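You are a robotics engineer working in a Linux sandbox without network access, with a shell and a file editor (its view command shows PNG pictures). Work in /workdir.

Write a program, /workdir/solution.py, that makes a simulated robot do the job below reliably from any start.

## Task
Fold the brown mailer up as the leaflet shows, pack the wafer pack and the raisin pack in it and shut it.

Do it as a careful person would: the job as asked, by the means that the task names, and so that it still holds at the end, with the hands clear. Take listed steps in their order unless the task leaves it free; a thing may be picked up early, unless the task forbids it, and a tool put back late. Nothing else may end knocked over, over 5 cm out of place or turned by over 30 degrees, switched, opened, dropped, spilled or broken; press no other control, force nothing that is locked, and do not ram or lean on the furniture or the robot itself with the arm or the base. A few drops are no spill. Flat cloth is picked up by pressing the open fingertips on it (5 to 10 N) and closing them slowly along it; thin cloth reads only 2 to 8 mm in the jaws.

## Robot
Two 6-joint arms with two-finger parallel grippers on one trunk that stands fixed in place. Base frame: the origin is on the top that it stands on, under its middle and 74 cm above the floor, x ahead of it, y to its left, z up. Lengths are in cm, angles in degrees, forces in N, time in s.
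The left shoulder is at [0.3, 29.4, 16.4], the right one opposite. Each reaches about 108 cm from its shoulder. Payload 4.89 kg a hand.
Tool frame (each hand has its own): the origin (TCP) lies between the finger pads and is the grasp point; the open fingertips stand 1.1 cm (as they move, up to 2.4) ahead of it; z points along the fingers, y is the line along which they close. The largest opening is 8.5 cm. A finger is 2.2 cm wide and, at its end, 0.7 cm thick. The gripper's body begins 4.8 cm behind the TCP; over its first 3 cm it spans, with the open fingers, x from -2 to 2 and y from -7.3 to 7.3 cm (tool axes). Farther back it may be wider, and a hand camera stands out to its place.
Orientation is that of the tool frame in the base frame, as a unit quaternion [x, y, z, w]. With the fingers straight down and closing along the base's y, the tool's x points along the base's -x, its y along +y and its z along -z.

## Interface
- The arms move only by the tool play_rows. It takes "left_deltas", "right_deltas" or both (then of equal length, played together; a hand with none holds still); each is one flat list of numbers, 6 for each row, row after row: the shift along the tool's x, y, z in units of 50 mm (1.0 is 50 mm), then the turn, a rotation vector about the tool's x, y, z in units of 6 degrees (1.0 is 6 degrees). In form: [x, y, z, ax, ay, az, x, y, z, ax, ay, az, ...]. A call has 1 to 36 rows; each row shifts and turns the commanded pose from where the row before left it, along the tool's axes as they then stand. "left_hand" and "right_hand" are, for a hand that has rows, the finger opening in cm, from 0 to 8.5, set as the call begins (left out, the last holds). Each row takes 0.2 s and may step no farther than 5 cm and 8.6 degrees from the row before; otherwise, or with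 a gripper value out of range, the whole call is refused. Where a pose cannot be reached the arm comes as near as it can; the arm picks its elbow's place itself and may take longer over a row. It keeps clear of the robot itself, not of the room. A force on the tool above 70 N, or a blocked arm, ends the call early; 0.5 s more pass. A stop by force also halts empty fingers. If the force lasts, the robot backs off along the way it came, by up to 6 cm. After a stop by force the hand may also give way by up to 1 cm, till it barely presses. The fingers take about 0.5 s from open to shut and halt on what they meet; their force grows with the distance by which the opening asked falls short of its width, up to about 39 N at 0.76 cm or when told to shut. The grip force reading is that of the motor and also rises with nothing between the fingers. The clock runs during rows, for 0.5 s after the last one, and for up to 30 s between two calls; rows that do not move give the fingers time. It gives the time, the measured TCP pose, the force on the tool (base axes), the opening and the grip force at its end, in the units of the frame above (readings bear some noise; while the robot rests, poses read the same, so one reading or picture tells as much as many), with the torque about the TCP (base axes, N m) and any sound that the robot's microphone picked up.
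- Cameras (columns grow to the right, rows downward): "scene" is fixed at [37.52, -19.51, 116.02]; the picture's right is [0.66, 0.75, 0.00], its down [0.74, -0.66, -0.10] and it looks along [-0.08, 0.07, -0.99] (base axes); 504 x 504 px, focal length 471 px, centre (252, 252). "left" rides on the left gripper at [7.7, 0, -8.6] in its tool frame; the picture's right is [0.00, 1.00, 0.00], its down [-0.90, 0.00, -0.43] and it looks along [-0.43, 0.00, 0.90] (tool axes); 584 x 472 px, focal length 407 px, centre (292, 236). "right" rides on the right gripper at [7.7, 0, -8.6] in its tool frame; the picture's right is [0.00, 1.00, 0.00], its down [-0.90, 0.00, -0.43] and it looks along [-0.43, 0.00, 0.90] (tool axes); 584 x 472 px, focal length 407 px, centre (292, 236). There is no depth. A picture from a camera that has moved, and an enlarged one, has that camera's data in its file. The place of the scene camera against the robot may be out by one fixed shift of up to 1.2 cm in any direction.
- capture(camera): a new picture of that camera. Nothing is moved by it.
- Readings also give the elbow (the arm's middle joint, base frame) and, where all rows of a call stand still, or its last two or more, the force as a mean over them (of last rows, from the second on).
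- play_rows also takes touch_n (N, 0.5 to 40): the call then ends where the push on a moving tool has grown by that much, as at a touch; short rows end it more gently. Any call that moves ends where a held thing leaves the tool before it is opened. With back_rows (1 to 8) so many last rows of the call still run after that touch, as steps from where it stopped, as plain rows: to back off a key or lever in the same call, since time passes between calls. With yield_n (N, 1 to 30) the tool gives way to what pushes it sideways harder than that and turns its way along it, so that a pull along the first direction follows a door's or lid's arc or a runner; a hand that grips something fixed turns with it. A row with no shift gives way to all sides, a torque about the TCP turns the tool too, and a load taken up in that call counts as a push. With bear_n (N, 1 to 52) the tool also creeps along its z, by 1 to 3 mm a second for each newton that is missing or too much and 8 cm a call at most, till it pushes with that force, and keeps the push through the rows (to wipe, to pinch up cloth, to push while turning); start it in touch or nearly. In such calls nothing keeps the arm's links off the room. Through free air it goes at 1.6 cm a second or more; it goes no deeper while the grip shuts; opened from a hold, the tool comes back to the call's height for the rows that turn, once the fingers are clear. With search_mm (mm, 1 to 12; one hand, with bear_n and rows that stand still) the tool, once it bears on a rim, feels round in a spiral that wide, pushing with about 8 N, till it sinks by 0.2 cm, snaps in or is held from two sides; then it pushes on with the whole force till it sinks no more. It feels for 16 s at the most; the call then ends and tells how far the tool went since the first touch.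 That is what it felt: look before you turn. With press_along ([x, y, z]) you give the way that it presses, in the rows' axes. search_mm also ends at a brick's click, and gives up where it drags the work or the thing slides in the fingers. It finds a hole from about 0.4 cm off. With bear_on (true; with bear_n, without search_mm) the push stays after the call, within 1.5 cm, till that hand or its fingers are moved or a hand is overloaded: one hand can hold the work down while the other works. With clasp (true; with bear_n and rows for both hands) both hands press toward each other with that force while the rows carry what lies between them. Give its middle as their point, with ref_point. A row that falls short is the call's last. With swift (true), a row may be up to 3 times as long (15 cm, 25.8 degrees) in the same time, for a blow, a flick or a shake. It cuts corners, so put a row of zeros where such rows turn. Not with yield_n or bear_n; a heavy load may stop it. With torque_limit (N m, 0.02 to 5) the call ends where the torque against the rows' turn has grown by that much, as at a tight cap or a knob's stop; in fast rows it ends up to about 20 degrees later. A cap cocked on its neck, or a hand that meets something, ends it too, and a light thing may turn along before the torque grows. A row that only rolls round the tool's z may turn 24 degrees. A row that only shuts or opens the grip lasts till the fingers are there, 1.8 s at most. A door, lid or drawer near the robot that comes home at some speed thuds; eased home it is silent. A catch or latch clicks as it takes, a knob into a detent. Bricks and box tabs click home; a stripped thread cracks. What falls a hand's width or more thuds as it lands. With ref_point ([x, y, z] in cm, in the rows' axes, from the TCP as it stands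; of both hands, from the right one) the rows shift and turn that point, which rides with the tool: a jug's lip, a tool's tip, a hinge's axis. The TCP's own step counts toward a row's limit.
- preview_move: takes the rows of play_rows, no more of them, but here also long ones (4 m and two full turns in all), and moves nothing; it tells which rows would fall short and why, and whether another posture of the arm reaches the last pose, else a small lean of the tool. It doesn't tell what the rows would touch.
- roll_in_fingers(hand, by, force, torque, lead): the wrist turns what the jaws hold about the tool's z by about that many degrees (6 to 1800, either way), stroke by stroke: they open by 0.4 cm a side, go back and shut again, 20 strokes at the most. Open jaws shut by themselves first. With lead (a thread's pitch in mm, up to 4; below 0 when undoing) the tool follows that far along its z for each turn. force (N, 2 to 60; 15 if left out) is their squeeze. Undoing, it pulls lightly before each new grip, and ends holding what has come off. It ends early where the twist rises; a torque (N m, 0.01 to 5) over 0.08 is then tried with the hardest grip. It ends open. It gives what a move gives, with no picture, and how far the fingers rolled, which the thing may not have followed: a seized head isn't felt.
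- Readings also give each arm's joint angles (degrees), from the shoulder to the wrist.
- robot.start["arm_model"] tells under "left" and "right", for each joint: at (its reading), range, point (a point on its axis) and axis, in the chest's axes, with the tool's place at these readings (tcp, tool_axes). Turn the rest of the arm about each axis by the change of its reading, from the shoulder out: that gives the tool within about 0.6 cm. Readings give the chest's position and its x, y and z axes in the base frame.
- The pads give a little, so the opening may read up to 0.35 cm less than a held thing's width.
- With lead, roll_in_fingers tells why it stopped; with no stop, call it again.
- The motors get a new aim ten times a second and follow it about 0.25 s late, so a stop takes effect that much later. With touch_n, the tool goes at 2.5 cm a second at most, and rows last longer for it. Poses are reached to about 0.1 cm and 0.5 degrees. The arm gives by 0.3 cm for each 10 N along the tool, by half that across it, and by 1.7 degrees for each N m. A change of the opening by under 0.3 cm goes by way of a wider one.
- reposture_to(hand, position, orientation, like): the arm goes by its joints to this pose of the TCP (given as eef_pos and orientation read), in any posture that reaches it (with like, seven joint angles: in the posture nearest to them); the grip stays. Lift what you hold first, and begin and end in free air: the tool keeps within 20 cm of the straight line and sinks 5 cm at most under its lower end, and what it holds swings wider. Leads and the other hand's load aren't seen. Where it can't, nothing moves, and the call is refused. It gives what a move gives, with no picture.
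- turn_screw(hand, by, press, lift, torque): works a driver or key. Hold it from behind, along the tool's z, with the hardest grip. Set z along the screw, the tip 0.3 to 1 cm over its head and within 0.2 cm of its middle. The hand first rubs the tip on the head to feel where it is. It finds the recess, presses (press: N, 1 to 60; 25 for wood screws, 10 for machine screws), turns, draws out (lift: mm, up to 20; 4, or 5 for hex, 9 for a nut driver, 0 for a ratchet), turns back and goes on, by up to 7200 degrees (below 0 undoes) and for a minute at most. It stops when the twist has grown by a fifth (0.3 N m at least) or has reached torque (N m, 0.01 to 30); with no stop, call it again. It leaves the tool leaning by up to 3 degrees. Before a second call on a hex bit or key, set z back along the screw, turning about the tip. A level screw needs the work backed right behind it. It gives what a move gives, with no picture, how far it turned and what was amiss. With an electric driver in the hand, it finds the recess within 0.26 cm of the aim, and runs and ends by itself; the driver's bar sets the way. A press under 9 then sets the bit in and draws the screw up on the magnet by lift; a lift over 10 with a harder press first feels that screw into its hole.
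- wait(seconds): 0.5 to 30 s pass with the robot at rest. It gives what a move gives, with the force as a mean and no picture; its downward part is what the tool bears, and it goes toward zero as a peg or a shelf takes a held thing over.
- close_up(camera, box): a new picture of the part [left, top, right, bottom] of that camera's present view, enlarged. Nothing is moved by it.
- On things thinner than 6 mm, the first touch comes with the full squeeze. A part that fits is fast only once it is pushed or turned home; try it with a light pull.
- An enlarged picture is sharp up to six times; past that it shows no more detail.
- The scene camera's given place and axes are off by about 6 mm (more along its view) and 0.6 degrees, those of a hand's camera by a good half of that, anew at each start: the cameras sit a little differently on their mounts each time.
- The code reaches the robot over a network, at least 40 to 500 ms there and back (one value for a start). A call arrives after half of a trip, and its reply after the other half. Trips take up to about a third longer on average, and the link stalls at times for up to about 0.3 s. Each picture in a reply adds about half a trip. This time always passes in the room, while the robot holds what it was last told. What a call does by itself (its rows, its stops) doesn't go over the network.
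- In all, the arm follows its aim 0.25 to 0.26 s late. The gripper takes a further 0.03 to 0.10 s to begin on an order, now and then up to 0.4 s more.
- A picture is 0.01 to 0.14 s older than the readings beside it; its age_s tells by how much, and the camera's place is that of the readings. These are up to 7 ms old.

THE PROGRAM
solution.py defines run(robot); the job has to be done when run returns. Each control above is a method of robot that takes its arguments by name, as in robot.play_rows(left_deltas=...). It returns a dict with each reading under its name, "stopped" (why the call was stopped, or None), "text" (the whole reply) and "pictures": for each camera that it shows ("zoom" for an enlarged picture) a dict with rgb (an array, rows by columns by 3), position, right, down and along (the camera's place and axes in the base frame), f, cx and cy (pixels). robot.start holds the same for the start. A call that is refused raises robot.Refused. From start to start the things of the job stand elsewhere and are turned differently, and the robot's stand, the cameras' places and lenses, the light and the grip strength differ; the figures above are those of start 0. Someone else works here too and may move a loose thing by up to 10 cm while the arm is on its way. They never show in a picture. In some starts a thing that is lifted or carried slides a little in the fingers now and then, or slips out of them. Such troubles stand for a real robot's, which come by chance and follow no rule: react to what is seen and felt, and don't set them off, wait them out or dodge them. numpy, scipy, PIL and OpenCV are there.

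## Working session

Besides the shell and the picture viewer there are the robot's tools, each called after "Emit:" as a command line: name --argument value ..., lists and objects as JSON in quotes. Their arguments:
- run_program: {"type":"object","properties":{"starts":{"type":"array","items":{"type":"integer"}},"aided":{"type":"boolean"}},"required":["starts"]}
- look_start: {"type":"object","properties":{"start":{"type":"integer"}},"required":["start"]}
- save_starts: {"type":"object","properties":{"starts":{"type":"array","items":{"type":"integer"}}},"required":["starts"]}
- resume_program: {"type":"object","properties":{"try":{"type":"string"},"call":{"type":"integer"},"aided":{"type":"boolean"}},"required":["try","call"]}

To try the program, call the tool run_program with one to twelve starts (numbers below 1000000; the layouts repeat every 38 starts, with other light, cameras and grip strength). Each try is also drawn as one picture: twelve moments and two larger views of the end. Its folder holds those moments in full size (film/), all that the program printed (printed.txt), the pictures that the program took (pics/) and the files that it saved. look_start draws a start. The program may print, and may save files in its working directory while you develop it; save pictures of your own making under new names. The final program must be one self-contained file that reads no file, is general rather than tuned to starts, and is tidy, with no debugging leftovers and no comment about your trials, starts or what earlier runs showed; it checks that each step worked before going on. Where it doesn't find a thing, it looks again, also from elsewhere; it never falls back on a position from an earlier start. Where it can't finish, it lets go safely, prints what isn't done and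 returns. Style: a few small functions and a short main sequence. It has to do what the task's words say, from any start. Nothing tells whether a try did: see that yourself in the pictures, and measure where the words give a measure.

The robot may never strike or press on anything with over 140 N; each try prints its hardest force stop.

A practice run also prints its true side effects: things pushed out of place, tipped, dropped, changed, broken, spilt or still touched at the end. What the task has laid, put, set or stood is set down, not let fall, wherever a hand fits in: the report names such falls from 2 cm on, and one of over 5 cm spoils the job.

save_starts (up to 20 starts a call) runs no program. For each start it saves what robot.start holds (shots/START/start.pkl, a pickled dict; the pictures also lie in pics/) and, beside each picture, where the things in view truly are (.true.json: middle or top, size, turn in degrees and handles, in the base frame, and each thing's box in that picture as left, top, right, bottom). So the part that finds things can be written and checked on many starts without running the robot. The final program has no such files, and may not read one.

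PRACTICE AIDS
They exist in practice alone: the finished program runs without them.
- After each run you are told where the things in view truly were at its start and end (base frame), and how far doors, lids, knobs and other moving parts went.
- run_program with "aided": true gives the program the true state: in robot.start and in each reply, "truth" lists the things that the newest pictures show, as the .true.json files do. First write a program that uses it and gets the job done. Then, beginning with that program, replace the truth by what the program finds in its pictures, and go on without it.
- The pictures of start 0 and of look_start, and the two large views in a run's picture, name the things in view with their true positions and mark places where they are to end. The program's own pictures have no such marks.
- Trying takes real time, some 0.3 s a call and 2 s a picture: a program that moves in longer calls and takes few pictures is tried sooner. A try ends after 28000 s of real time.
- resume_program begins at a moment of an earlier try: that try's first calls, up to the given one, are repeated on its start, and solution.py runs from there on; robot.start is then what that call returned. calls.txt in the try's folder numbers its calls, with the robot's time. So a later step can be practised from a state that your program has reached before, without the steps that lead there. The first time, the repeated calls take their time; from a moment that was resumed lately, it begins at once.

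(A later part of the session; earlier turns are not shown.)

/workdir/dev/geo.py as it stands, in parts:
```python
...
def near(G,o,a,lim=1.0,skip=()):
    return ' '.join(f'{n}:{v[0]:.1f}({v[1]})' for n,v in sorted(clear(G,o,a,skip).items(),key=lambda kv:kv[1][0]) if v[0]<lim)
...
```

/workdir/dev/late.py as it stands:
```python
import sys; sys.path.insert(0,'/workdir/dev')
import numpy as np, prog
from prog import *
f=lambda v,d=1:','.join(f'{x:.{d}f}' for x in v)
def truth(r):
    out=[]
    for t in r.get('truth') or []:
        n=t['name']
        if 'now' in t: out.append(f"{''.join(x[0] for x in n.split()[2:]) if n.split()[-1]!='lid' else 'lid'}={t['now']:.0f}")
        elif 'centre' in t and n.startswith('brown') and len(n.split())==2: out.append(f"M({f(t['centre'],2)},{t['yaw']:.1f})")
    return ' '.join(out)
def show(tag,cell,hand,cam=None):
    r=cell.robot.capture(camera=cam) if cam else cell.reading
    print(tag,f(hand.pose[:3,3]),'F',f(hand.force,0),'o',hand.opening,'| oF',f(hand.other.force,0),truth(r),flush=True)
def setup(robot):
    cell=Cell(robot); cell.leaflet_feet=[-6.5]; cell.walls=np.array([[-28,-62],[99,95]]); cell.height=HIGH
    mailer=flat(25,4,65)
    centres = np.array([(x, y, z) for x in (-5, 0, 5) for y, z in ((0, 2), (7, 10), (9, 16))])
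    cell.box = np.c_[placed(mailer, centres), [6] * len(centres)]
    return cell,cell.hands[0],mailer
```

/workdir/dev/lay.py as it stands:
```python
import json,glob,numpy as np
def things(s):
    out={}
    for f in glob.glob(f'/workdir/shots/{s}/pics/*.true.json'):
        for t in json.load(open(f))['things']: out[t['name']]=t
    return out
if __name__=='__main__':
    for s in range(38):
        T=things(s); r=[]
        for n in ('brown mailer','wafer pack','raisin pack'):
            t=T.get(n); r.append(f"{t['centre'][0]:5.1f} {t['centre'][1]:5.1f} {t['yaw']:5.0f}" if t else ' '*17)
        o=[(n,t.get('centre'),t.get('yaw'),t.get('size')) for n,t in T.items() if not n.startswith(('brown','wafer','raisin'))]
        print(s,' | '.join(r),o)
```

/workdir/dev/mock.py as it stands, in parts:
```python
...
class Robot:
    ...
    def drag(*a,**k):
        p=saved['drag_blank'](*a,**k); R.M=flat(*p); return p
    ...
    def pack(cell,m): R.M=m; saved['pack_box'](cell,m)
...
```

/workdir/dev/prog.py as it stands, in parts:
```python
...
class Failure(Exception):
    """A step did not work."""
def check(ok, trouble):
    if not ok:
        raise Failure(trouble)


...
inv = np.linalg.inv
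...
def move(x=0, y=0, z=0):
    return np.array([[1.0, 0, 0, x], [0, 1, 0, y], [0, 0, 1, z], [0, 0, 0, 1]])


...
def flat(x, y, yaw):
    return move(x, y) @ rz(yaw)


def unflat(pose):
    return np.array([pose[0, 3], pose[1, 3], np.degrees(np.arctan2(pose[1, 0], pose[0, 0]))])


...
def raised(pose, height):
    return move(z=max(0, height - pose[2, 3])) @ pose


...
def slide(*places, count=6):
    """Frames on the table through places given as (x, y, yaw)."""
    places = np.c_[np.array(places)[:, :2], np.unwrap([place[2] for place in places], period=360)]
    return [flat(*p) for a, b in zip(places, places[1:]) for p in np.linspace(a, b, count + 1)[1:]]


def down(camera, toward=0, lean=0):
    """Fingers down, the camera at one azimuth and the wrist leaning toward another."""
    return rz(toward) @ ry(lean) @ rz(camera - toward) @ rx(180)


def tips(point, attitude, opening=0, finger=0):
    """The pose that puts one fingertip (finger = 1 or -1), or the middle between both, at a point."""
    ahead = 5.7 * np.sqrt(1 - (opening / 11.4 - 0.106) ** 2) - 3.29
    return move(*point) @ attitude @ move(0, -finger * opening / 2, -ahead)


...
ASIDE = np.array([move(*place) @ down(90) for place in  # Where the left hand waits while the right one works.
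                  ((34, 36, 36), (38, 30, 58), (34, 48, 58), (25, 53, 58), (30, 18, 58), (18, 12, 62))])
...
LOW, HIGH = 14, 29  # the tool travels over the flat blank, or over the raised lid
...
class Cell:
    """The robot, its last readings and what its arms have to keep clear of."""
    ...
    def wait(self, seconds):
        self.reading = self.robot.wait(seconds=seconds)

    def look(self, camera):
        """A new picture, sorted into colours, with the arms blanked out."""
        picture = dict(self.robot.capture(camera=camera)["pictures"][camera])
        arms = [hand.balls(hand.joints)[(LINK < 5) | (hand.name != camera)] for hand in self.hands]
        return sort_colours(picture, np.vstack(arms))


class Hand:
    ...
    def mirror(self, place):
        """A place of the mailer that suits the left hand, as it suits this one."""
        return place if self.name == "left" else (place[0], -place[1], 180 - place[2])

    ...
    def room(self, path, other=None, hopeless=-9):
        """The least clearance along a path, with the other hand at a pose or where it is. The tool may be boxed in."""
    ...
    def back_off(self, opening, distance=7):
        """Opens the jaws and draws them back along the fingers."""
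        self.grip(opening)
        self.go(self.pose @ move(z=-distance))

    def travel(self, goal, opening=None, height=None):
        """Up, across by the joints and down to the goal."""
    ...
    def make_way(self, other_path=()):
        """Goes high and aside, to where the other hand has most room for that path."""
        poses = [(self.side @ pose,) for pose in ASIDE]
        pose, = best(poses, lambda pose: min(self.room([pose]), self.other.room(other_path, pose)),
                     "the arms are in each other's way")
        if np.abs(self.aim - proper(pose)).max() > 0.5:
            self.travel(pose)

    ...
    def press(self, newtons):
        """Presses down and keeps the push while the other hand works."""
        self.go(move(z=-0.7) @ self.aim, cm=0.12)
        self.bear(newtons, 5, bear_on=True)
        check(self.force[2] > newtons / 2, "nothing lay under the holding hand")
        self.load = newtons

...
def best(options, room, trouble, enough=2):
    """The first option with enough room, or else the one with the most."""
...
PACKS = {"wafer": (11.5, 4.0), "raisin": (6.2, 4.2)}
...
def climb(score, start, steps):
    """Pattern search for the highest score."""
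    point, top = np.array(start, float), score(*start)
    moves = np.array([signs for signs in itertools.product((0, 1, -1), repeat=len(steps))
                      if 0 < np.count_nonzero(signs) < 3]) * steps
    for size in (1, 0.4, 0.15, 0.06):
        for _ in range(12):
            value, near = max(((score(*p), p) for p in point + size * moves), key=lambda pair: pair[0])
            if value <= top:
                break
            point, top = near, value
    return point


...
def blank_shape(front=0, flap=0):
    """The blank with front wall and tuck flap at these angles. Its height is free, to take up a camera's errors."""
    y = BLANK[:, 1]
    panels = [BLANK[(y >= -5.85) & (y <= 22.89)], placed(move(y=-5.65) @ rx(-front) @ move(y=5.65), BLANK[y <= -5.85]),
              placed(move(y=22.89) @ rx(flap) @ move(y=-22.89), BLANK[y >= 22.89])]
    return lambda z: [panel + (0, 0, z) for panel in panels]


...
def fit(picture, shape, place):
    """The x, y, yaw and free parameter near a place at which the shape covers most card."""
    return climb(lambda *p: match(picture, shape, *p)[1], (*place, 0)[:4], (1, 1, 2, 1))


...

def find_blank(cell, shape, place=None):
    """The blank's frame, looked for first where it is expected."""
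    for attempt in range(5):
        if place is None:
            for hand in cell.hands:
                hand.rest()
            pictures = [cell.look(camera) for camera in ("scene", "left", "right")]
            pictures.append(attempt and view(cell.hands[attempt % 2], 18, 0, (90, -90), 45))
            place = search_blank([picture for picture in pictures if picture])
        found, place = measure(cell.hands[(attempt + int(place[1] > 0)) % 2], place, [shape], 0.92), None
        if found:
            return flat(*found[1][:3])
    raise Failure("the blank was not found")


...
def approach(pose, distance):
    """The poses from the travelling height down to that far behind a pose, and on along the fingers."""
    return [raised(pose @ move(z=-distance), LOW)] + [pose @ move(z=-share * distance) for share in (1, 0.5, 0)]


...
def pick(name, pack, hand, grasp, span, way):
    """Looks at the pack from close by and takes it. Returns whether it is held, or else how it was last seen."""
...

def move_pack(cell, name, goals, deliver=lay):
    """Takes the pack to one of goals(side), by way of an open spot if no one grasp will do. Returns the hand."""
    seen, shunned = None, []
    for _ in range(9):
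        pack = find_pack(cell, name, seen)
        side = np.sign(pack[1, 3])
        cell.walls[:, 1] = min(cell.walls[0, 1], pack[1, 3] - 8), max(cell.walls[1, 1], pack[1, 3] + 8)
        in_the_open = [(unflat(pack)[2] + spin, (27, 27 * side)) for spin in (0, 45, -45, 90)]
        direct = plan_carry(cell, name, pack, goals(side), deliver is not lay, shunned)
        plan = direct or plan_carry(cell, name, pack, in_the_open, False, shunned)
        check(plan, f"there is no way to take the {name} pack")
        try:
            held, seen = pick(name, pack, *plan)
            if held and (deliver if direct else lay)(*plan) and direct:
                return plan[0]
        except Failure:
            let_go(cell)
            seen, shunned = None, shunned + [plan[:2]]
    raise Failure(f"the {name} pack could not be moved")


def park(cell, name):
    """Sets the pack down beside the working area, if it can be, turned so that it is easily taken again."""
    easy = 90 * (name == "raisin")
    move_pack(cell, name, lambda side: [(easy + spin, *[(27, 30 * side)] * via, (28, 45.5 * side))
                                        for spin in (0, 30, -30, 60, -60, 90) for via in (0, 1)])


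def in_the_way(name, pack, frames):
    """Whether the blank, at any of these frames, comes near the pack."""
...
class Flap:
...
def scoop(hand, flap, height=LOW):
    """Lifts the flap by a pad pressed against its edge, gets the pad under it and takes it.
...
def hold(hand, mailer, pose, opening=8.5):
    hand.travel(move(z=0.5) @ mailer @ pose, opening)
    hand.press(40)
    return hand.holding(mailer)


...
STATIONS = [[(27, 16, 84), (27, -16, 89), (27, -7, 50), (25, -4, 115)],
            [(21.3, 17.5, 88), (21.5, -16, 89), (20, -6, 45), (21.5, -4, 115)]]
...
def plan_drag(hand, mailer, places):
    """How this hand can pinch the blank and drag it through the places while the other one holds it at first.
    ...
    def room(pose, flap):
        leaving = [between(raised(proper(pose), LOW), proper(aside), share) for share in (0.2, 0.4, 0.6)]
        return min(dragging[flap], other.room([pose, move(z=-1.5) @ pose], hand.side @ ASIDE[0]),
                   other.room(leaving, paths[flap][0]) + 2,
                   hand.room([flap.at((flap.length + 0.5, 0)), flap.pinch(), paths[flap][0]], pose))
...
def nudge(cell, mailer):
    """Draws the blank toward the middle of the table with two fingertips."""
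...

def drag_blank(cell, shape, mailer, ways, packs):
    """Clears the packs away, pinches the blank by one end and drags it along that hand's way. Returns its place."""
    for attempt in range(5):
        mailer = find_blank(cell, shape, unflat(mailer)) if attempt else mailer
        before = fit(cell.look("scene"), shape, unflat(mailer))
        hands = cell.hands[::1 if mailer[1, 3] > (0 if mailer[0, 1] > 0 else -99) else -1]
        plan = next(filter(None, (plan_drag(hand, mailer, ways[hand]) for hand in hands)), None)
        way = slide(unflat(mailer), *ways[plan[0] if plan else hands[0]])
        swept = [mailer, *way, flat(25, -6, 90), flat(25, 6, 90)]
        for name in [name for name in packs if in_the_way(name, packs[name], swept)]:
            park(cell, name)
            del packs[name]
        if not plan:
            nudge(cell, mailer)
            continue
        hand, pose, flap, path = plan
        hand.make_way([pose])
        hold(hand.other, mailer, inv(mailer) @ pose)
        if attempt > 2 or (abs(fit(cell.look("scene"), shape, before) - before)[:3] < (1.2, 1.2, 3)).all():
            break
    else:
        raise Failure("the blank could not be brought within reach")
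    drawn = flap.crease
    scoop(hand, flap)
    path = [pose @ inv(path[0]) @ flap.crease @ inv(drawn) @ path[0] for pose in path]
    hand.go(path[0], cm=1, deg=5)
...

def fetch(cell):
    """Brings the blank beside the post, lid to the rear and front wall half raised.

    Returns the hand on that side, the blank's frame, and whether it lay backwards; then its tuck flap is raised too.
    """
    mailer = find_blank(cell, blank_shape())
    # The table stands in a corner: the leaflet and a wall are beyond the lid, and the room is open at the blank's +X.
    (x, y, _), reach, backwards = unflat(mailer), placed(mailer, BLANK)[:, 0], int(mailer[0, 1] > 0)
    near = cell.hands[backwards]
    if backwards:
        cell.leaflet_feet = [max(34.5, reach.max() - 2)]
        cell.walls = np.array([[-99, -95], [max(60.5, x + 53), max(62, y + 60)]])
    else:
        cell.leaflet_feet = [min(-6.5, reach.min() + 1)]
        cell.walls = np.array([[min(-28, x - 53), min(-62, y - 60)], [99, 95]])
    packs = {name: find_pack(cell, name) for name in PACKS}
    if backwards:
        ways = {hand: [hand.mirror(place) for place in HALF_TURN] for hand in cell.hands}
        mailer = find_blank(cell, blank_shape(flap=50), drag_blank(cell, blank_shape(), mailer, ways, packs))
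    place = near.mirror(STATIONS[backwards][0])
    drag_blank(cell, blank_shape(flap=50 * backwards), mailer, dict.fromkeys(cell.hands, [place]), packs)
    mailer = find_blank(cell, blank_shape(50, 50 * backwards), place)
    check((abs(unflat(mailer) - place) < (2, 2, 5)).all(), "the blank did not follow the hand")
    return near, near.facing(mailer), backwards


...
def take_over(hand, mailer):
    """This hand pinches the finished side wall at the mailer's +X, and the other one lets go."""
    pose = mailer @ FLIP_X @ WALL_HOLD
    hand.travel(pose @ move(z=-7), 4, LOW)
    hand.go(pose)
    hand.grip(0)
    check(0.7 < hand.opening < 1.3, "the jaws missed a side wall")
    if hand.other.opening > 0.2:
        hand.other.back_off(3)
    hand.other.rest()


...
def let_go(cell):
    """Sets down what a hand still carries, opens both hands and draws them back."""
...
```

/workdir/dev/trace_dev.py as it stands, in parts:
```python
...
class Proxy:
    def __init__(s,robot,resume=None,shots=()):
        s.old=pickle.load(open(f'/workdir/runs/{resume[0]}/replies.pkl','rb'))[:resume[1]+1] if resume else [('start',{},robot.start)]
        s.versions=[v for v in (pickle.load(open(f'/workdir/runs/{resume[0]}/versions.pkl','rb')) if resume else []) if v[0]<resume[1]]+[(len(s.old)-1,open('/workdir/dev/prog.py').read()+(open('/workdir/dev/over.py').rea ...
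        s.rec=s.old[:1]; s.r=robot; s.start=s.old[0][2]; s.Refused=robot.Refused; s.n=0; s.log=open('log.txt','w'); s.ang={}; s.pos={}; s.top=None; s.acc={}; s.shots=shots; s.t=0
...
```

```bash
cd /workdir; python - <<'E'
p=open('dev/prog.py').read()
def rep(a,b):
    global p
    assert p.count(a)==1,a
    p=p.replace(a,b)
rep('''def find_blank(cell, shape, place=None):
    """The blank's frame, looked for first where it is expected."""''','''def find_blank(cell, shapes, place=None):
    """The frame of the blank, which has one of these shapes. It is looked for first where it is expected."""''')
rep("place, [shape], 0.92)","place, shapes, 0.92)")
rep('''def move_pack(cell''','''def rake(cell, name, pack, spot):
    """Draws a pack that the jaws can't get round toward a spot, with the shut fingertips on its nearest corner."""
    way = spot - pack[:2, 3]
    way, toward = 7 * way / np.linalg.norm(way), np.degrees(np.arctan2(way[1], way[0]))
    corners = [pack @ (*signs * (np.divide(PACKS[name], 2) - 1.2), 2.3, 1)
               for signs in itertools.product((1, -1), repeat=2)]
    corner = max(corners, key=lambda corner: corner[:2] @ way)[:3]
    poses = [tips(corner, down(toward + swing + camera, toward + swing, lean))
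             for lean in (20, 40, 55) for swing in (0, -35, 35, -70, 70) for camera in (180, 90, -90)]

    def path(pose):
        return approach(pose, 6) + [move(*way) @ pose]
    hand, pose = best(itertools.product(cell.hands, poses), lambda hand, pose: max(
        hand.room(path(pose), aside, -1) for aside in hand.other.side @ ASIDE),
        f"there is no way to take the {name} pack", 0.7)
    hand.make_way()
    hand.other.make_way(path(pose))
    hand.travel(pose @ move(z=-6), 0)
    hand.go(move(z=0.7) @ pose)
    hand.go(move(z=-0.8) @ pose, cm=0.2, touch_n=4)
    hand.go(move(*way, -0.1) @ hand.aim, cm=0.7)
    hand.go(raised(hand.aim, LOW))


def move_pack(cell''')
rep('''        check(plan, f"there is no way to take the {name} pack")
        try:
''','''        if not plan:
            rake(cell, name, pack, (27, 24 * side))
            seen, shunned = None, []
            continue
        try:
''')
a=p.index("def drag_blank("); b=p.index("def fetch(")
p=p[:a]+'''def drag(hand, flap, path):
    """Takes the flap and drags the blank along the path. Returns whether it stayed in the jaws."""
    drawn = flap.crease
    with contextlib.suppress(Failure):
        scoop(hand, flap)
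        path = [pose @ inv(path[0]) @ flap.crease @ inv(drawn) @ path[0] for pose in path]
        hand.go(path[0], cm=1, deg=5)
        if hand.opening > 0.1:
            hand.other.make_way(path)
            hand.go(*path, cm=1.5, deg=4)
        if hand.opening > 0.1:
            hand.back_off(4, 4)
            return True
    let_go(hand.cell)
    return False


def drag_blank(cell, shapes, mailer, ways, packs):
    """Clears the packs away, pinches the blank by one end and drags it along that hand's way. Returns its place.

    The blank has the first shape, or any of them after a try that left its flap partly raised.
    """
    likely = shapes[:1]
    for attempt in range(7):
        mailer = find_blank(cell, likely, unflat(mailer)) if attempt else mailer
        before = fit(cell.look("scene"), shapes[0], unflat(mailer))
        hands = cell.hands[::1 if mailer[1, 3] > (0 if mailer[0, 1] > 0 else -99) else -1]
        plan = next(filter(None, (plan_drag(hand, mailer, ways[hand]) for hand in hands)), None)
        way = slide(unflat(mailer), *ways[plan[0] if plan else hands[0]])
        swept = [mailer, *way, flat(25, -6, 90), flat(25, 6, 90)]
        for name in [name for name in packs if in_the_way(name, packs[name], swept)]:
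            park(cell, name)
            del packs[name]
        if not plan:
            nudge(cell, mailer)
            continue
        hand, pose, flap, path = plan
        hand.make_way([pose])
        hold(hand.other, mailer, inv(mailer) @ pose)
        if attempt > 2 or (abs(fit(cell.look("scene"), shapes[0], before) - before)[:3] < (1.2, 1.2, 3)).all():
            if drag(hand, flap, path):
                return ways[hand][-1]
            likely = shapes
    raise Failure("the blank could not be brought to its place")


'''+p[b:]
rep("mailer = find_blank(cell, blank_shape())","mailer = find_blank(cell, [blank_shape()])")
rep('''        mailer = find_blank(cell, blank_shape(flap=50), drag_blank(cell, blank_shape(), mailer, ways, packs))
    place = near.mirror(STATIONS[backwards][0])
    drag_blank(cell, blank_shape(flap=50 * backwards), mailer, dict.fromkeys(cell.hands, [place]), packs)
    mailer = find_blank(cell, blank_shape(50, 50 * backwards), place)
''','''        shapes = [blank_shape(flap=angle) for angle in (0, 25, 50)]
        mailer = find_blank(cell, shapes[-1:], drag_blank(cell, shapes, mailer, ways, packs))
    place, shapes = near.mirror(STATIONS[backwards][0]), [blank_shape(angle, 50 * backwards) for angle in (0, 25, 50)]
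    drag_blank(cell, shapes, mailer, dict.fromkeys(cell.hands, [place]), packs)
    mailer = find_blank(cell, shapes[-1:], place)
''')
open('dev/prog.py','w').write(p)
E
grep -n "find_blank\|drag_blank\|def \|opening" dev/mock.py | head -40; awk 'length>120' dev/prog.py
for r in runs/098* runs/099* runs/100* runs/101*; do grep -B1 -A1 -E "fetch>drag_blank +[lr]:" $r/log.txt | grep -E "fetch>drag_blank +[lr]:" | sed -E 's/.* o([0-9.]+)\/.*/\1/' | tr '\n' ' '; echo -n "| "; done; echo
cat > solution.py <<'E'
import sys; sys.path.insert(0,'/workdir/dev')
from late import *
import time
def run(robot):
    cell=Cell(robot); cell.leaflet_feet=[-6.5]; cell.walls=np.array([[-28,-62],[99,95]])
    cell.reading=robot.wait(seconds=0.5)
    for h in cell.hands: h.aim=h.pose
    go=Hand.play
    def play(s,*a,**k):
        r=go(s,*a,**k); print(s.name,f(s.pose[:3,3]),'aim',f(s.aim[:3,3]),'F',f(s.force,0),s.opening,(r['stopped'] or '')[:40],'REACH' if 'out of reach' in r['text'] else ''); return r
    Hand.play=play
    t=time.time()
    move_pack(cell,'raisin',lambda side: [(90 + spin, *[(27, 30 * side)] * via, (28, 45.5 * side)) for spin in (0, 30, -30, 60, -60, 90) for via in (0, 1)])
E
```

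```text
8:def where():
11:def lidpts(wings,slope=112):
18:    def __init__(s,n):
22:    def wait(s,seconds): s.t+=seconds+0.3; return s.r
23:    def play_rows(s,**k):
48:        if h+'_hand' in k: s.r[h+'_opening']=k[h+'_hand']+(0.7 if 'pick' in w else 0) or (0 if 'hold>travel' in w else 0.9)
50:def fuzz(R,seed):
52:    def free(pts,post=6):
64:def dry(n,verbose=False):
68:    def ini(s,r): init(s,r); R.cell=s
70:    def chk(ok,t):
74:    def scoop(hand,flap,height=14):
77:    def drag(*a,**k):
78:        p=saved['drag_blank'](*a,**k); R.M=flat(*p); return p
79:    prog.drag_blank=drag
80:    def pack(cell,m): R.M=m; saved['pack_box'](cell,m)
82:    def after(name,fn):
83:        def g(*a,**k):
86:    def setlid(r,hand,*a): R.F=hand.facing(r); R.lid=[1,-1]
88:    def slide_box(hand,place,newtons=25):
91:    def wing(r,hand,held): R.F=held(); R.lid=[-1] if len(R.lid)==2 else []
93:    def tk(hand,mailer):
97:    def sw(*a): R.lid=None; saved['swing_lid'](*a)
100:    def lg(cell): raise
102:    def plan(near,mailer,places):
107:    def nudge(cell,m):
110:    def pick(name,pack,hand,grasp,span,way):
0.3 0.32 | 0.31 0.26 | 0.26 0.26 | 0.31 0.31 | 0.51 0.33 | 0.29 0.34 | | 0.3 0.3 | 0.27 0.27 0.3 0.27 0.27 | 0.33 0.33 | 0.27 0.27 0.34 0.29 0.31 | 0.27 0.27 0.27 0.3 0.3 | 0.34 0.27 | 0.29 0.29 | 0.46 0.35 | 0.58 0.35 | 0.28 0.28 0.33 0.3 0.3 | 0.32 0.28 | 0.32 0.28 0.3 0.28 0.31 | 0.3 0.3 0.3 0.29 0.27 | 0.35 0.28 | 0.28 0.31 | 0.59 0.39 | 0.28 0.33 | | 0.34 0.26 0.34 0.26 0.31 | 0.28 0.3 0.3 0.28 0.28 | 0.28 0.33 | | 0.27 0.33 | 0.33 0.32 | 0.33 0.27 | 0.31 0.31 | 0.3 0.3 0.32 0.29 0.29 | | 0.33 0.32 | 0.08 0.0 | 0.3 0.3 0.34 0.28 0.28 | 0.27 0.31 | | 0.29 0.28 | 0.27 0.29 | 0.49 0.52 | 0.57 0.35 | 0.32 0.32 | 0.34 0.31 0.34 0.27 0.3 | 0.35 0.35 | 0.28 0.32 | 
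```

Emit:
resume_program --try "101_start239" --call 42

```text
start 239: the program crashed; ended at 443 s after 123 calls; force stops 0; side effects: none; picture: runs/104_start239/film.png
truly, at the start (base frame, cm): brown mailer middle [28.1, 8.2, 0.2], turned 95.0 degrees; wafer pack middle [8.0, -26.7, 0.9], turned -161.0 degrees; brown mailer inside top [27.7, 8.2, 0.3], turned 95.0 degrees; raisin pack middle [14.5, 29.9, 0.9], turned 90.0 degrees; brown mailer left front ear middle [37.8, -2.5, 0.2], turned to -0.0 degrees (shut 90.0, open 0.0); brown mailer front wall middle [36.9, 9.0, 0.2], turned to 0.0 degrees (shut 90.0, open 0.0); brown mailer left inner wall middle [29.9, -11.1, 0.2], turned to 0.0 degrees (shut 90.0, open 0.0); brown mailer left wall top middle [29.6, -7.7, 0.2], turned to 0.0 degrees (shut 90.0, open 0.0); brown mailer left outer wall middle [29.3, -4.3, 0.2], turned to -0.0 degrees (shut 90.0, open 0.0)
truly, at the end (base frame, cm): brown mailer middle [28.1, 8.2, 0.2], turned 95.0 degrees; wafer pack middle [8.0, -26.7, 0.9], turned -161.0 degrees; brown mailer inside top [27.7, 8.2, 0.3], turned 95.0 degrees; raisin pack middle [15.0, 35.8, 0.9], turned 93.0 degrees; brown mailer right inner wall middle [26.3, 27.5, 0.2], turned to 0.0 degrees (shut 90.0, open 0.0); brown mailer right wall top middle [26.7, 24.1, 0.2], turned to 0.0 degrees (shut 90.0, open 0.0); brown mailer right outer wall middle [27.0, 20.6, 0.2], turned to -0.0 degrees (shut 90.0, open 0.0); brown mailer right back ear middle [18.4, 18.8, 0.2], turned to 0.0 degrees (shut 90.0, open 0.0); brown mailer right front ear middle [35.7, 20.4, 0.2], turned to -0.0 degrees (shut 90.0, open 0.0); brown mailer right lid wing middle [9.8, 17.1, 0.2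], turned to 0.0 degrees (shut 90.0, open 0.0); brown mailer back wall middle [19.3, 7.4, 0.2], turned to -0.0 degrees (shut 90.0, open 0.0); brown mailer front wall middle [36.9, 9.0, 0.2], turned to 0.0 degrees (shut 90.0, open 0.0); brown mailer lid middle [10.8, 6.6, 0.2], turned to -0.0 degrees (shut 90.0, open 0.0); brown mailer tuck flap middle [2.5, 5.8, 0.2], turned to -0.0 degrees (shut 90.0, open 0.0); brown mailer left back ear middle [20.6, -4.1, 0.2], turned to 0.0 degrees (shut 90.0, open 0.0); brown mailer left outer wall middle [29.3, -4.3, 0.2], turned to -0.0 degrees (shut 90.0, open 0.0)
truly, parts that move: brown mailer left front ear turns from 90 (shut) to 0 (open) degrees: -0 at the start, -0 to -0 on the way, -0 at the end; brown mailer front wall turns from 90 (shut) to 0 (open) degrees: 0 at the start, 0 to 0 on the way, 0 at the end; brown mailer left inner wall turns from 90 (shut) to 0 (open) degrees: 0 at the start, 0 to 0 on the way, 0 at the end; brown mailer left wall top turns from 90 (shut) to 0 (open) degrees: 0 at the start, 0 to 0 on the way, 0 at the end; brown mailer left outer wall turns from 90 (shut) to 0 (open) degrees: -0 at the start, -0 to -0 on the way, -0 at the end; brown mailer right wall top turns from 90 (shut) to 0 (open) degrees: 0 at the start, 0 to 0 on the way, 0 at the end; brown mailer right inner wall turns from 90 (shut) to 0 (open) degrees: 0 at the start, 0 to 0 on the way, 0 at the end; brown mailer right outer wall turns from 90 (shut) to 0 (open) degrees: -0 at the start, -0 to -0 on the way, -0 at the end
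 -0,-0,-0 8.49  REACH
right 16.8,35.1,4.0 aim 16.7,35.0,3.8 F -0,-1,8 5.61  
right 16.8,35.1,4.0 aim 16.7,35.0,3.8 F 0,0,0 8.53  
right 24.1,34.6,11.9 aim 24.2,34.8,12.1 F -0,1,-2 8.53  
right 34.0,-36.0,36.2 aim 34.0,-36.0,36.0 F -1,0,0 8.53  
right 34.0,-35.9,36.1 aim 34.0,-36.0,36.0 F 0,0,-0 8.53  
left 38.0,29.9,58.1 aim 38.0,30.0,58.0 F 1,0,-0 8.53  
left 38.0,30.0,58.0 aim 38.0,30.0,58.0 F 0,1,-0 8.53  
right 24.9,34.7,13.9 aim 24.9,34.7,14.0 F 0,-1,0 8.53  
right 24.8,34.8,8.7 aim 24.9,34.7,8.7 F -0,0,1 8.53  
right 34.2,-35.9,36.0 aim 34.0,-36.0,36.0 F -0,-1,-0 8.53  
right 34.0,-36.0,36.1 aim 34.0,-36.0,36.0 F -0,0,-0 8.53  
left 29.9,18.0,58.0 aim 30.0,18.0,58.0 F 0,0,0 8.53  
left 30.0,18.0,58.0 aim 30.0,18.0,58.0 F 0,0,-0 8.53  
right 17.5,25.1,13.9 aim 17.8,25.2,14.0 F 0,-0,-1 8.53  
right 17.9,25.3,9.0 aim 17.8,25.2,8.9 F 1,-1,-0 8.53  
right 15.9,31.7,4.4 aim 15.7,31.6,4.3 F -1,0,-0 8.53  
right 15.4,33.0,3.5 aim 15.4,33.0,3.5 F -0,1,-0 8.53  REACH
right 15.4,33.0,3.5 aim 15.4,33.0,3.5 F 0,0,2 4.59  
right 15.4,32.9,3.5 aim 15.4,33.0,3.5 F 0,-0,0 4.59 stopped in row 2 (right hand): the force 
right 15.4,33.0,3.5 aim 15.4,32.9,3.5 F 1,-0,-0 5.63  
right 16.9,29.1,6.3 aim 16.8,29.1,6.4 F 1,1,1 5.63  
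right 16.9,29.1,29.0 aim 16.8,29.1,29.0 F -0,1,0 5.63  
right 34.2,-35.9,35.7 aim 34.0,-36.0,36.0 F 0,-0,0 5.63  
right 34.1,-36.0,36.1 aim 34.0,-36.0,36.0 F 0,0,-0 5.63  
left 24.6,24.2,31.8 aim 24.6,24.2,31.9 F 0,0,-0 8.53  
left 24.6,24.3,31.9 aim 24.6,24.2,31.9 F -0,0,0 8.53  
left 29.9,18.0,58.1 aim 30.0,18.0,58.0 F 2,0,0 8.53  
left 30.0,18.1,58.0 aim 30.0,18.0,58.0 F 0,1,0 8.53  
right 23.9,36.4,14.0 aim 23.8,36.4,14.0 F -0,0,0 8.52  
right 23.9,36.4,10.7 aim 23.8,36.4,10.7 F -0,1,-0 8.52  
Traceback (most recent call last):
  File "solution.py", line 13, in run
    move_pack(cell,'raisin',lambda side: [(90 + spin, *[(27, 30 * side)] * via, (28, 45.5 * side)) for spin in (0, 30, -30, 60, -60, 90) for via in (0, 1)])
    ~~~~~~~~~^^^^^^^^^^^^^^^^^^^^^^^^^^^^^^^^^^^^^^^^^^^^^^^^^^^^^^^^^^^^^^^^^^^^^^^^^^^^^^^^^^^^^^^^^^^^^^^^^^^^^^^^^^^^^^^^^^^^^^^^^^^^^^^^^^^^^^^^^^^^^^^
  File "/workdir/dev/prog.py", line 720, in move_pack
    raise Failure(f"the {name} pack could not be moved")
prog.Failure: the raisin pack could not be moved
```

```bash
cd /workdir; head -100 runs/104_start239/printed.txt | cut -c1-130; sed -n 60,135p dev/mock.py
```

```text
right 34.3,-35.9,35.9 aim 34.0,-36.0,36.0 F 0,0,-0 8.55  
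right 34.0,-36.0,35.9 aim 34.0,-36.0,36.0 F 0,-0,-0 8.55  
left 22.7,25.3,31.9 aim 22.8,25.2,31.9 F 0,-0,1 8.53  
left 22.8,25.1,31.9 aim 22.8,25.2,31.9 F -0,-0,-0 8.53  
left 30.1,17.8,58.0 aim 30.0,18.0,58.0 F 0,-1,-0 8.53  
left 30.0,18.0,57.9 aim 30.0,18.0,58.0 F -0,0,0 8.53  
right 18.6,30.4,13.9 aim 19.0,30.5,14.0 F -0,0,-1 0.01  
right 19.3,30.5,7.1 aim 19.0,30.5,7.1 F 1,0,-1 0.01  
right 15.8,33.8,4.5 aim 15.5,33.9,4.4 F -0,-1,0 0.01  
right 15.9,33.9,4.1 aim 15.5,33.9,4.1 F 0,1,1 0.01 stopped in row 5 (right hand): the force 
right 20.9,29.0,4.0 aim 20.6,29.1,4.0 F 0,-0,1 0.01  
right 20.9,29.0,14.1 aim 20.6,29.1,14.0 F -1,-1,0 0.01  
right 34.4,-36.1,35.9 aim 34.0,-36.0,36.0 F -0,1,-0 0.01  
right 34.0,-36.0,36.0 aim 34.0,-36.0,36.0 F 0,1,0 0.01  
left 22.9,24.9,31.8 aim 22.9,24.9,31.9 F 0,1,0 8.53  
left 22.9,24.8,31.9 aim 22.9,24.9,31.9 F -0,-1,-0 8.53  
left 29.9,17.9,58.0 aim 30.0,18.0,58.0 F 0,-0,0 8.53  
left 30.0,18.0,58.0 aim 30.0,18.0,58.0 F -0,-0,0 8.53  
right 19.1,30.3,13.6 aim 19.2,30.4,14.0 F -0,0,-0 0.01  
right 19.2,30.3,7.1 aim 19.2,30.4,7.1 F 1,0,0 0.01  
right 15.6,33.7,4.3 aim 15.6,33.8,4.4 F -0,-1,-1 0.01  
right 15.6,33.8,3.7 aim 15.6,33.8,3.7 F 1,-0,1 0.01 stopped in row 6 (right hand): the force 
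right 20.7,28.9,3.6 aim 20.7,28.9,3.6 F 0,0,0 0.01  
right 20.7,28.8,14.0 aim 20.7,28.9,14.0 F 0,0,0 0.01  
right 34.1,-36.0,35.8 aim 34.0,-36.0,36.0 F -0,0,0 0.01  
right 34.0,-36.0,36.0 aim 34.0,-36.0,36.0 F 0,-0,0 0.01  
left 23.1,24.6,32.0 aim 23.1,24.5,31.9 F 0,0,-1 8.53  
left 23.1,24.6,31.9 aim 23.1,24.5,31.9 F 0,0,0 8.53  
left 30.0,17.9,57.9 aim 30.0,18.0,58.0 F 1,0,-1 8.53  
left 30.0,18.0,58.0 aim 30.0,18.0,58.0 F 0,1,-1 8.53  
right 19.5,29.8,14.0 aim 19.6,29.9,14.0 F 0,-0,0 0.01  
right 19.5,29.9,6.9 aim 19.6,29.9,7.1 F -0,-1,0 0.01  
right 16.0,33.4,4.3 aim 16.0,33.3,4.4 F 0,0,0 0.01  
right 16.0,33.3,4.1 aim 16.0,33.3,4.1 F -1,1,0 0.01 stopped in row 4 (right hand): the force 
right 21.1,28.6,4.0 aim 21.1,28.5,4.0 F 1,0,-0 0.01  
right 21.1,28.4,14.0 aim 21.1,28.5,14.0 F 0,1,0 0.01  
right 34.0,-36.1,35.7 aim 34.0,-36.0,36.0 F -0,0,-0 0.01  
right 34.1,-36.0,36.0 aim 34.0,-36.0,36.0 F -0,0,0 0.01  
left 23.4,24.6,31.9 aim 23.4,24.6,31.9 F -0,-0,-0 8.53  
left 23.4,24.6,31.9 aim 23.4,24.6,31.9 F 0,-0,0 8.53  
left 30.0,18.1,58.0 aim 30.0,18.0,58.0 F 1,0,1 8.53  
left 30.0,18.0,58.0 aim 30.0,18.0,58.0 F -1,-0,1 8.53  
right 19.7,29.9,14.4 aim 19.7,29.8,14.0 F 0,0,-0 0.01  
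right 19.6,29.9,7.0 aim 19.7,29.8,7.1 F -0,-1,-0 0.01  
right 16.0,33.3,4.3 aim 16.1,33.2,4.4 F 0,-1,0 0.01  
right 16.1,33.3,4.0 aim 16.1,33.2,4.0 F 0,0,1 0.01 stopped in row 3 (right hand): the force 
right 21.0,28.4,4.0 aim 21.2,28.4,3.9 F -0,-1,0 0.01  
right 21.1,28.4,14.1 aim 21.2,28.4,14.0 F 1,-0,-0 0.01  
right 33.7,-36.2,35.9 aim 34.0,-36.0,36.0 F 1,0,-1 0.01  
right 34.0,-36.0,35.9 aim 34.0,-36.0,36.0 F 0,0,0 0.01  
left 24.3,23.6,31.9 aim 24.3,23.7,31.9 F -0,-0,-0 8.53  
left 24.3,23.7,31.8 aim 24.3,23.7,31.9 F 0,0,1 8.53  
left 17.9,12.0,61.9 aim 18.0,12.0,62.0 F -1,-0,0 8.53  
left 17.9,12.0,62.0 aim 18.0,12.0,62.0 F -0,1,-0 8.53  
right 15.1,26.6,14.0 aim 14.9,26.6,14.0 F 0,-0,0 8.49  
right 14.9,26.6,11.0 aim 14.9,26.6,11.0 F 0,-1,-0 8.49  
right 14.5,31.0,6.1 aim 14.5,31.0,6.1 F -0,1,-0 8.49  REACH
right 14.5,31.0,6.1 aim 14.5,31.0,6.1 F 0,0,0 8.49  
right 14.4,27.6,9.8 aim 14.4,27.6,9.8 F 1,1,0 8.49  
right 14.5,27.6,28.9 aim 14.4,27.6,29.0 F -1,0,-0 8.49  
right 34.1,-36.0,35.8 aim 34.0,-36.0,36.0 F -0,0,0 8.49  
right 34.1,-36.0,36.0 aim 34.0,-36.0,36.0 F 1,0,0 8.49  
left 24.4,23.8,31.9 aim 24.4,23.7,31.9 F 0,0,-0 8.53  
left 24.4,23.7,31.9 aim 24.4,23.7,31.9 F -0,0,-0 8.53  
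left 30.0,17.9,58.1 aim 30.0,18.0,58.0 F 0,-0,-1 8.53  
left 30.0,18.0,58.1 aim 30.0,18.0,58.0 F -1,-0,0 8.53  
right 23.4,35.2,14.0 aim 23.5,35.2,14.0 F 0,0,1 8.49  
right 23.5,35.2,10.7 aim 23.5,35.2,10.7 F -0,-0,-1 8.49  
right 17.6,35.0,4.7 aim 17.6,35.0,4.8 F 0,-0,0 8.49  
right 16.7,35.0,3.8 aim 16.7,35.0,3.8 F -0,-0,-0 8.49  REACH
right 16.8,35.1,4.0 aim 16.7,35.0,3.8 F -0,-1,8 5.61  
right 16.8,35.1,4.0 aim 16.7,35.0,3.8 F 0,0,0 8.53  
right 24.1,34.6,11.9 aim 24.2,34.8,12.1 F -0,1,-2 8.53  
right 34.0,-36.0,36.2 aim 34.0,-36.0,36.0 F -1,0,0 8.53  
right 34.0,-35.9,36.1 aim 34.0,-36.0,36.0 F 0,0,-0 8.53  
left 38.0,29.9,58.1 aim 38.0,30.0,58.0 F 1,0,-0 8.53  
left 38.0,30.0,58.0 aim 38.0,30.0,58.0 F 0,1,-0 8.53  
right 24.9,34.7,13.9 aim 24.9,34.7,14.0 F 0,-1,0 8.53  
right 24.8,34.8,8.7 aim 24.9,34.7,8.7 F -0,0,1 8.53  
right 34.2,-35.9,36.0 aim 34.0,-36.0,36.0 F -0,-1,-0 8.53  
right 34.0,-36.0,36.1 aim 34.0,-36.0,36.0 F -0,0,-0 8.53  
left 29.9,18.0,58.0 aim 30.0,18.0,58.0 F 0,0,0 8.53  
left 30.0,18.0,58.0 aim 30.0,18.0,58.0 F 0,0,-0 8.53  
right 17.5,25.1,13.9 aim 17.8,25.2,14.0 F 0,-0,-1 8.53  
right 17.9,25.3,9.0 aim 17.8,25.2,8.9 F 1,-1,-0 8.53  
right 15.9,31.7,4.4 aim 15.7,31.6,4.3 F -1,0,-0 8.53  
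right 15.4,33.0,3.5 aim 15.4,33.0,3.5 F -0,1,-0 8.53  REACH
right 15.4,33.0,3.5 aim 15.4,33.0,3.5 F 0,0,2 4.59  
right 15.4,32.9,3.5 aim 15.4,33.0,3.5 F 0,-0,0 4.59 stopped in row 2 (right hand): the force 
right 15.4,33.0,3.5 aim 15.4,32.9,3.5 F 1,-0,-0 5.63  
right 16.9,29.1,6.3 aim 16.8,29.1,6.4 F 1,1,1 5.63  
right 16.9,29.1,29.0 aim 16.8,29.1,29.0 F -0,1,0 5.63  
right 34.2,-35.9,35.7 aim 34.0,-36.0,36.0 F 0,-0,0 5.63  
right 34.1,-36.0,36.1 aim 34.0,-36.0,36.0 F 0,0,-0 5.63  
left 24.6,24.2,31.8 aim 24.6,24.2,31.9 F 0,0,-0 8.53  
left 24.6,24.3,31.9 aim 24.6,24.2,31.9 F -0,0,0 8.53  
left 29.9,18.0,58.1 aim 30.0,18.0,58.0 F 2,0,0 8.53  
left 30.0,18.1,58.0 aim 30.0,18.0,58.0 F 0,1,0 8.53  
right 23.9,36.4,14.0 aim 23.8,36.4,14.0 F -0,0,0 8.52  
right 23.9,36.4,10.7 aim 23.8,36.4,10.7 F -0,1,-0 8.52  
        for _ in range(500):
            Q=flat(*P[:2,3]+g.uniform(0,9)*polar(g.uniform(0,360)),g.uniform(-180,180)); pts=placed(Q,rim)
            if free(pts) and pts[:,0].max()<front+2 and pts[:,0].min()>-6 and abs(pts[:,1]).max()<max(52,abs(P[1,3])+5) and all(cv2.pointPolygonTest(BLANK[:,:2].astype(np.float32),p,True)<-1.5 for p in placed(inv(M),pts)[:,:2].tolist()): R.P[k]=Q; break
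    R.log.append('['+' | '.join(','.join(f'{v:.0f}' for v in unflat(P)) for P in (R.M,*R.P.values()))+']')
def dry(n,verbose=False):
    R=Robot(n%38)
    if n>=38: fuzz(R,n)
    pass; saved=dict(vars(prog)); init=Cell.__init__; look=Cell.look
    def ini(s,r): init(s,r); R.cell=s
    Cell.__init__=ini; Cell.look=lambda s,c:{'cam':c}
    def chk(ok,t):
        if not ok and any(w in t for w in('reach','way','view')): raise Failure(t)
    prog.check=chk; prog.search_blank=lambda p:unflat(R.M); prog.fit=lambda p,s,pl:np.r_[unflat(R.M),0]; prog.match=lambda *a:(1,1)
    prog.spot_pack=lambda p,name,z=0:(R.P[name],True)
    def scoop(hand,flap,height=14):
        hand.travel(flap.at((flap.length+0.5,1.2)),5,height); hand.go(flap.at((flap.length-0.7,0))); hand.go(flap.at(flap.length*polar(68))); hand.go(flap.under(25)); R.t+=14; prog.take(hand,flap)
    prog.scoop=scoop
    def drag(*a,**k):
        p=saved['drag_blank'](*a,**k); R.M=flat(*p); return p
    prog.drag_blank=drag
    def pack(cell,m): R.M=m; saved['pack_box'](cell,m)
    prog.pack_box=pack
    def after(name,fn):
        def g(*a,**k):
            r=saved[name](*a,**k); fn(r,*a); return r
        setattr(prog,name,g)
    def setlid(r,hand,*a): R.F=hand.facing(r); R.lid=[1,-1]
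    after('raise_back_wall',setlid)
    def slide_box(hand,place,newtons=25):
        R.F0=R.F=hand.other.facing(R.F); return saved['slide_box'](hand,place,newtons)
    prog.slide_box=slide_box
    def wing(r,hand,held): R.F=held(); R.lid=[-1] if len(R.lid)==2 else []
    after('fold_wing',wing)
    def tk(hand,mailer):
        if len(R.lid)==1: R.F=R.F@FLIP_X; R.lid=[1]
        saved['take_over'](hand,mailer)
    prog.take_over=tk
    def sw(*a): R.lid=None; saved['swing_lid'](*a)
    prog.swing_lid=sw
    prog.look_into=lambda *a:np.array([0,2.0])
    def lg(cell): raise
    prog.let_go=lg
    def plan(near,mailer,places):
        r=saved['plan_drag'](near,mailer,places)
        if r: F=inv(near.facing(mailer)); t=F@r[1]@[0,0,1.1,1]; R.log.append(f"DRAG{near.name[0]}({t[0]:.0f},{t[1]:.0f})@{(F@r[2].crease)[0,3]:.0f}/{np.degrees(np.arcsin(-r[3][0][2,2])):.0f}")
        return r
    prog.plan_drag=plan
    def nudge(cell,m):
        saved['nudge'](cell,m); spot=m@move(y=14 if m[0,1]>0 else -2); way=np.array([18 if m[0,1]>0 else 26,np.clip(spot[1,3],-12,12)])-spot[:2,3]; R.M=move(*0.9*way)@R.M; R.log.append('nudge')
    prog.nudge=nudge
    def pick(name,pack,hand,grasp,span,way):
        r=saved['pick'](name,pack,hand,grasp,span,way)
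        if r[0]: R.P[name]=move(z=-3)@way[-1]
        y=abs(way[-1][1,3]); R.log.append(f"{name[0]}{'P' if y>40 else 'H' if y>20 else 'B'}:{hand.name[0]}{np.degrees(np.arccos(-grasp[2,2])):.0f}"+(f"t{wrap(unflat(grasp@ry(0)@rz(90))[2],90):.0f}" if abs(grasp[0,1]*grasp[1,1])>0.01 else '')+('' if r[0] else '!')); return r
    prog.pick=pick
    t=time.time()
    try: prog.run(R); end='ok'
    except Failure as e: end='FAIL '+str(e)+' @'+'>'.join(f.name for f in traceback.extract_tb(e.__traceback__)[2:])
    vars(prog).update(saved); Cell.__init__=init; Cell.look=look
    print(n,end,f'x{R.ext[0]:.0f}..{R.ext[1]:.0f}',f'{R.t:.0f}s {R.calls} calls cpu {time.time()-t:.0f}',' '.join(R.log),'|',' '.join(f'{w}:{h}:{k}={v:.1f}' for (w,h,k),v in R.low.items()),flush=True)
if __name__=='__main__':
    for n in sys.argv[1:]: dry(int(n))
```

```bash
cd /workdir; python - <<'E'
p=open('dev/prog.py').read()
def rep(a,b):
    global p
    assert p.count(a)==1,a
    p=p.replace(a,b)
rep('''    hand.go(move(z=0.7) @ pose)
    hand.go(move(z=-0.8) @ pose, cm=0.2, touch_n=4)
    hand.go(move(*way, -0.1) @ hand.aim, cm=0.7)
''','''    hand.go(pose)
    hand.press(10)
    hand.go(move(*way) @ hand.aim, cm=0.7)
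''')
rep('''        if not plan:
            rake(cell, name, pack, (27, 24 * side))
            seen, shunned = None, []
            continue
        try:
            held, seen = pick(name, pack, *plan)
''','''        if not plan or len(shunned) > 2:
            rake(cell, name, pack, (27, 24 * side))
            seen, shunned = None, []
            continue
        try:
            held, seen = pick(name, pack, *plan)
''')
rep("    for _ in range(9):\n        pack = find_pack","    for _ in range(12):\n        pack = find_pack")
rep("Draws a pack that the jaws can't get round toward a spot,","Draws a pack that can't be grasped toward a spot,")
open('dev/prog.py','w').write(p)
E
(timeout 100 python dev/mock.py 3 > /tmp/m3.txt 2>&1 &) ; timeout 100 python dev/mock.py 14 2>&1 | cut -c1-600; sleep 5; cut -c1-700 /tmp/m3.txt
```

```text
14 ok x-29..68 744s 292 calls cpu 13 DRAGl(-1,-0)@6/54 wP:l30 rP:l15 wB:r15 rB:l8 | raise_back_wall>overbend:l:other=-2.0
```

Emit:
resume_program --try "101_start239" --call 42

```text
start 239: the program ran to its end; ended at 236 s after 52 calls; force stops 0; side effects: none; picture: runs/105_start239/film.png
truly, at the start (base frame, cm): brown mailer middle [28.1, 8.2, 0.2], turned 95.0 degrees; wafer pack middle [8.0, -26.7, 0.9], turned -161.0 degrees; brown mailer inside top [27.7, 8.2, 0.3], turned 95.0 degrees; raisin pack middle [14.5, 29.9, 0.9], turned 90.0 degrees; brown mailer left front ear middle [37.8, -2.5, 0.2], turned to -0.0 degrees (shut 90.0, open 0.0); brown mailer front wall middle [36.9, 9.0, 0.2], turned to 0.0 degrees (shut 90.0, open 0.0); brown mailer left inner wall middle [29.9, -11.1, 0.2], turned to 0.0 degrees (shut 90.0, open 0.0); brown mailer left wall top middle [29.6, -7.7, 0.2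], turned to 0.0 degrees (shut 90.0, open 0.0); brown mailer left outer wall middle [29.3, -4.3, 0.2], turned to -0.0 degrees (shut 90.0, open 0.0)
truly, at the end (base frame, cm): brown mailer middle [28.1, 8.2, 0.2], turned 95.0 degrees; wafer pack middle [8.0, -26.7, 0.9], turned -161.0 degrees; brown mailer inside top [27.7, 8.2, 0.3], turned 95.0 degrees; raisin pack middle [28.0, 45.4, 0.9], turned 120.0 degrees; brown mailer left inner wall middle [29.9, -11.1, 0.2], turned to 0.0 degrees (shut 90.0, open 0.0)
truly, parts that move: brown mailer left front ear turns from 90 (shut) to 0 (open) degrees: -0 at the start, -0 to -0 on the way, -0 at the end; brown mailer front wall turns from 90 (shut) to 0 (open) degrees: 0 at the start, 0 to 0 on the way, 0 at the end; brown mailer left inner wall turns from 90 (shut) to 0 (open) degrees: 0 at the start, 0 to 0 on the way, 0 at the end; brown mailer left wall top turns from 90 (shut) to 0 (open) degrees: 0 at the start, 0 to 0 on the way, 0 at the end; brown mailer left outer wall turns from 90 (shut) to 0 (open) degrees: -0 at the start, -0 to -0 on the way, -0 at the end; brown mailer right back ear turns from 90 (shut) to 0 (open) degrees: 0 at the start, 0 to 0 on the way, 0 at the end; brown mailer right lid wing turns from 90 (shut) to 0 (open) degrees: 0 at the start, 0 to 0 on the way, 0 at the end; brown mailer right wall top turns from 90 (shut) to 0 (open) degrees: 0 at the start, 0 to 0 on the way, 0 at the end
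right 34.1,-35.9,36.0 aim 34.0,-36.0,36.0 F 0,2,1 8.55  
right 34.0,-36.0,36.0 aim 34.0,-36.0,36.0 F -0,0,0 8.55  
left 22.7,25.2,31.9 aim 22.8,25.2,31.9 F -1,0,-0 8.53  
left 22.8,25.2,31.9 aim 22.8,25.2,31.9 F -2,0,1 8.53  
left 30.1,17.9,58.0 aim 30.0,18.0,58.0 F 1,-1,0 8.53  
left 30.0,18.0,58.0 aim 30.0,18.0,58.0 F 1,0,-1 8.53  
right 18.9,30.4,13.9 aim 19.0,30.5,14.0 F -0,-0,0 0.0  
right 19.2,30.5,7.1 aim 19.0,30.5,7.1 F 1,-0,-0 0.0  
right 15.8,33.6,4.0 aim 15.5,33.9,3.7 F 1,-0,6 0.0  
right 15.8,33.7,4.0 aim 15.5,33.9,3.0 F -3,-6,24 0.0  
right 15.8,33.7,4.0 aim 15.5,33.9,3.8 F -1,-1,9 0.0  
right 20.8,29.0,3.7 aim 20.5,29.1,3.8 F -1,-1,0 0.0  
right 20.8,28.9,13.9 aim 20.5,29.1,14.0 F 0,0,0 0.0  
right 34.3,-36.1,35.8 aim 34.0,-36.0,36.0 F -0,-0,0 0.0  
right 34.0,-36.0,36.0 aim 34.0,-36.0,36.0 F -0,0,0 0.0  
left 23.3,25.5,31.9 aim 23.3,25.4,31.9 F -1,-1,0 8.53  
left 23.3,25.5,31.9 aim 23.3,25.4,31.9 F -0,0,2 8.53  
left 30.2,18.1,58.0 aim 30.0,18.0,58.0 F -1,0,0 8.53  
left 29.9,18.1,58.0 aim 30.0,18.0,58.0 F -1,1,1 8.53  
right 18.8,30.7,14.0 aim 19.0,30.6,14.0 F 1,0,0 0.0  
right 19.1,30.6,7.1 aim 19.0,30.6,7.1 F -0,-0,-0 0.0  
right 15.6,34.0,3.7 aim 15.5,34.1,3.7 F -0,-0,2 0.0  
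right 15.6,34.0,3.6 aim 15.5,34.1,3.0 F -1,-2,16 0.0  
right 15.6,34.0,3.6 aim 15.5,34.1,3.4 F -1,0,9 0.0  
right 20.4,29.2,3.7 aim 20.5,29.2,3.4 F -3,1,14 0.0  
right 20.5,29.1,13.8 aim 20.5,29.2,14.0 F 1,0,-0 0.0  
right 33.9,-36.1,35.6 aim 34.0,-36.0,36.0 F -1,0,-0 0.0  
right 34.1,-36.0,35.9 aim 34.0,-36.0,36.0 F -1,-1,-1 0.0  
left 27.6,21.0,31.8 aim 27.6,20.9,31.9 F 1,0,-1 8.53  
left 27.5,20.9,31.9 aim 27.6,20.9,31.9 F 0,1,-1 8.53  
left 30.0,18.0,58.0 aim 30.0,18.0,58.0 F -1,0,-0 8.53  
left 30.0,18.0,58.0 aim 30.0,18.0,58.0 F 0,0,-0 8.53  
right 18.0,26.2,14.1 aim 17.9,26.1,14.0 F 0,1,0 8.54  
right 17.8,26.1,12.4 aim 17.9,26.1,12.4 F 0,-0,-0 8.54  
right 17.5,30.0,5.5 aim 17.5,30.0,5.5 F 0,0,-1 8.54  
right 17.5,31.5,2.8 aim 17.5,31.5,2.9 F -0,-1,0 8.54  
right 17.5,31.5,2.8 aim 17.5,31.5,2.9 F 0,-0,0 4.18  
right 28.5,44.5,5.8 aim 28.6,44.5,5.9 F 0,1,-0 4.18  
right 28.5,44.5,3.8 aim 28.6,44.5,3.9 F -0,-0,-0 4.18  
right 28.5,44.5,2.8 aim 28.6,44.5,2.8 F -1,0,2 4.18 stopped in row 6 (right hand): the force 
right 28.5,44.5,2.8 aim 28.6,44.5,2.8 F -1,-0,-1 8.5  
right 30.2,41.4,8.8 aim 30.3,41.5,8.8 F 1,-1,1 8.5  
right 34.3,-36.1,36.0 aim 34.0,-36.0,36.0 F -0,1,-0 8.5  
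right 34.1,-36.0,36.0 aim 34.0,-36.0,36.0 F 0,1,0 8.5
```

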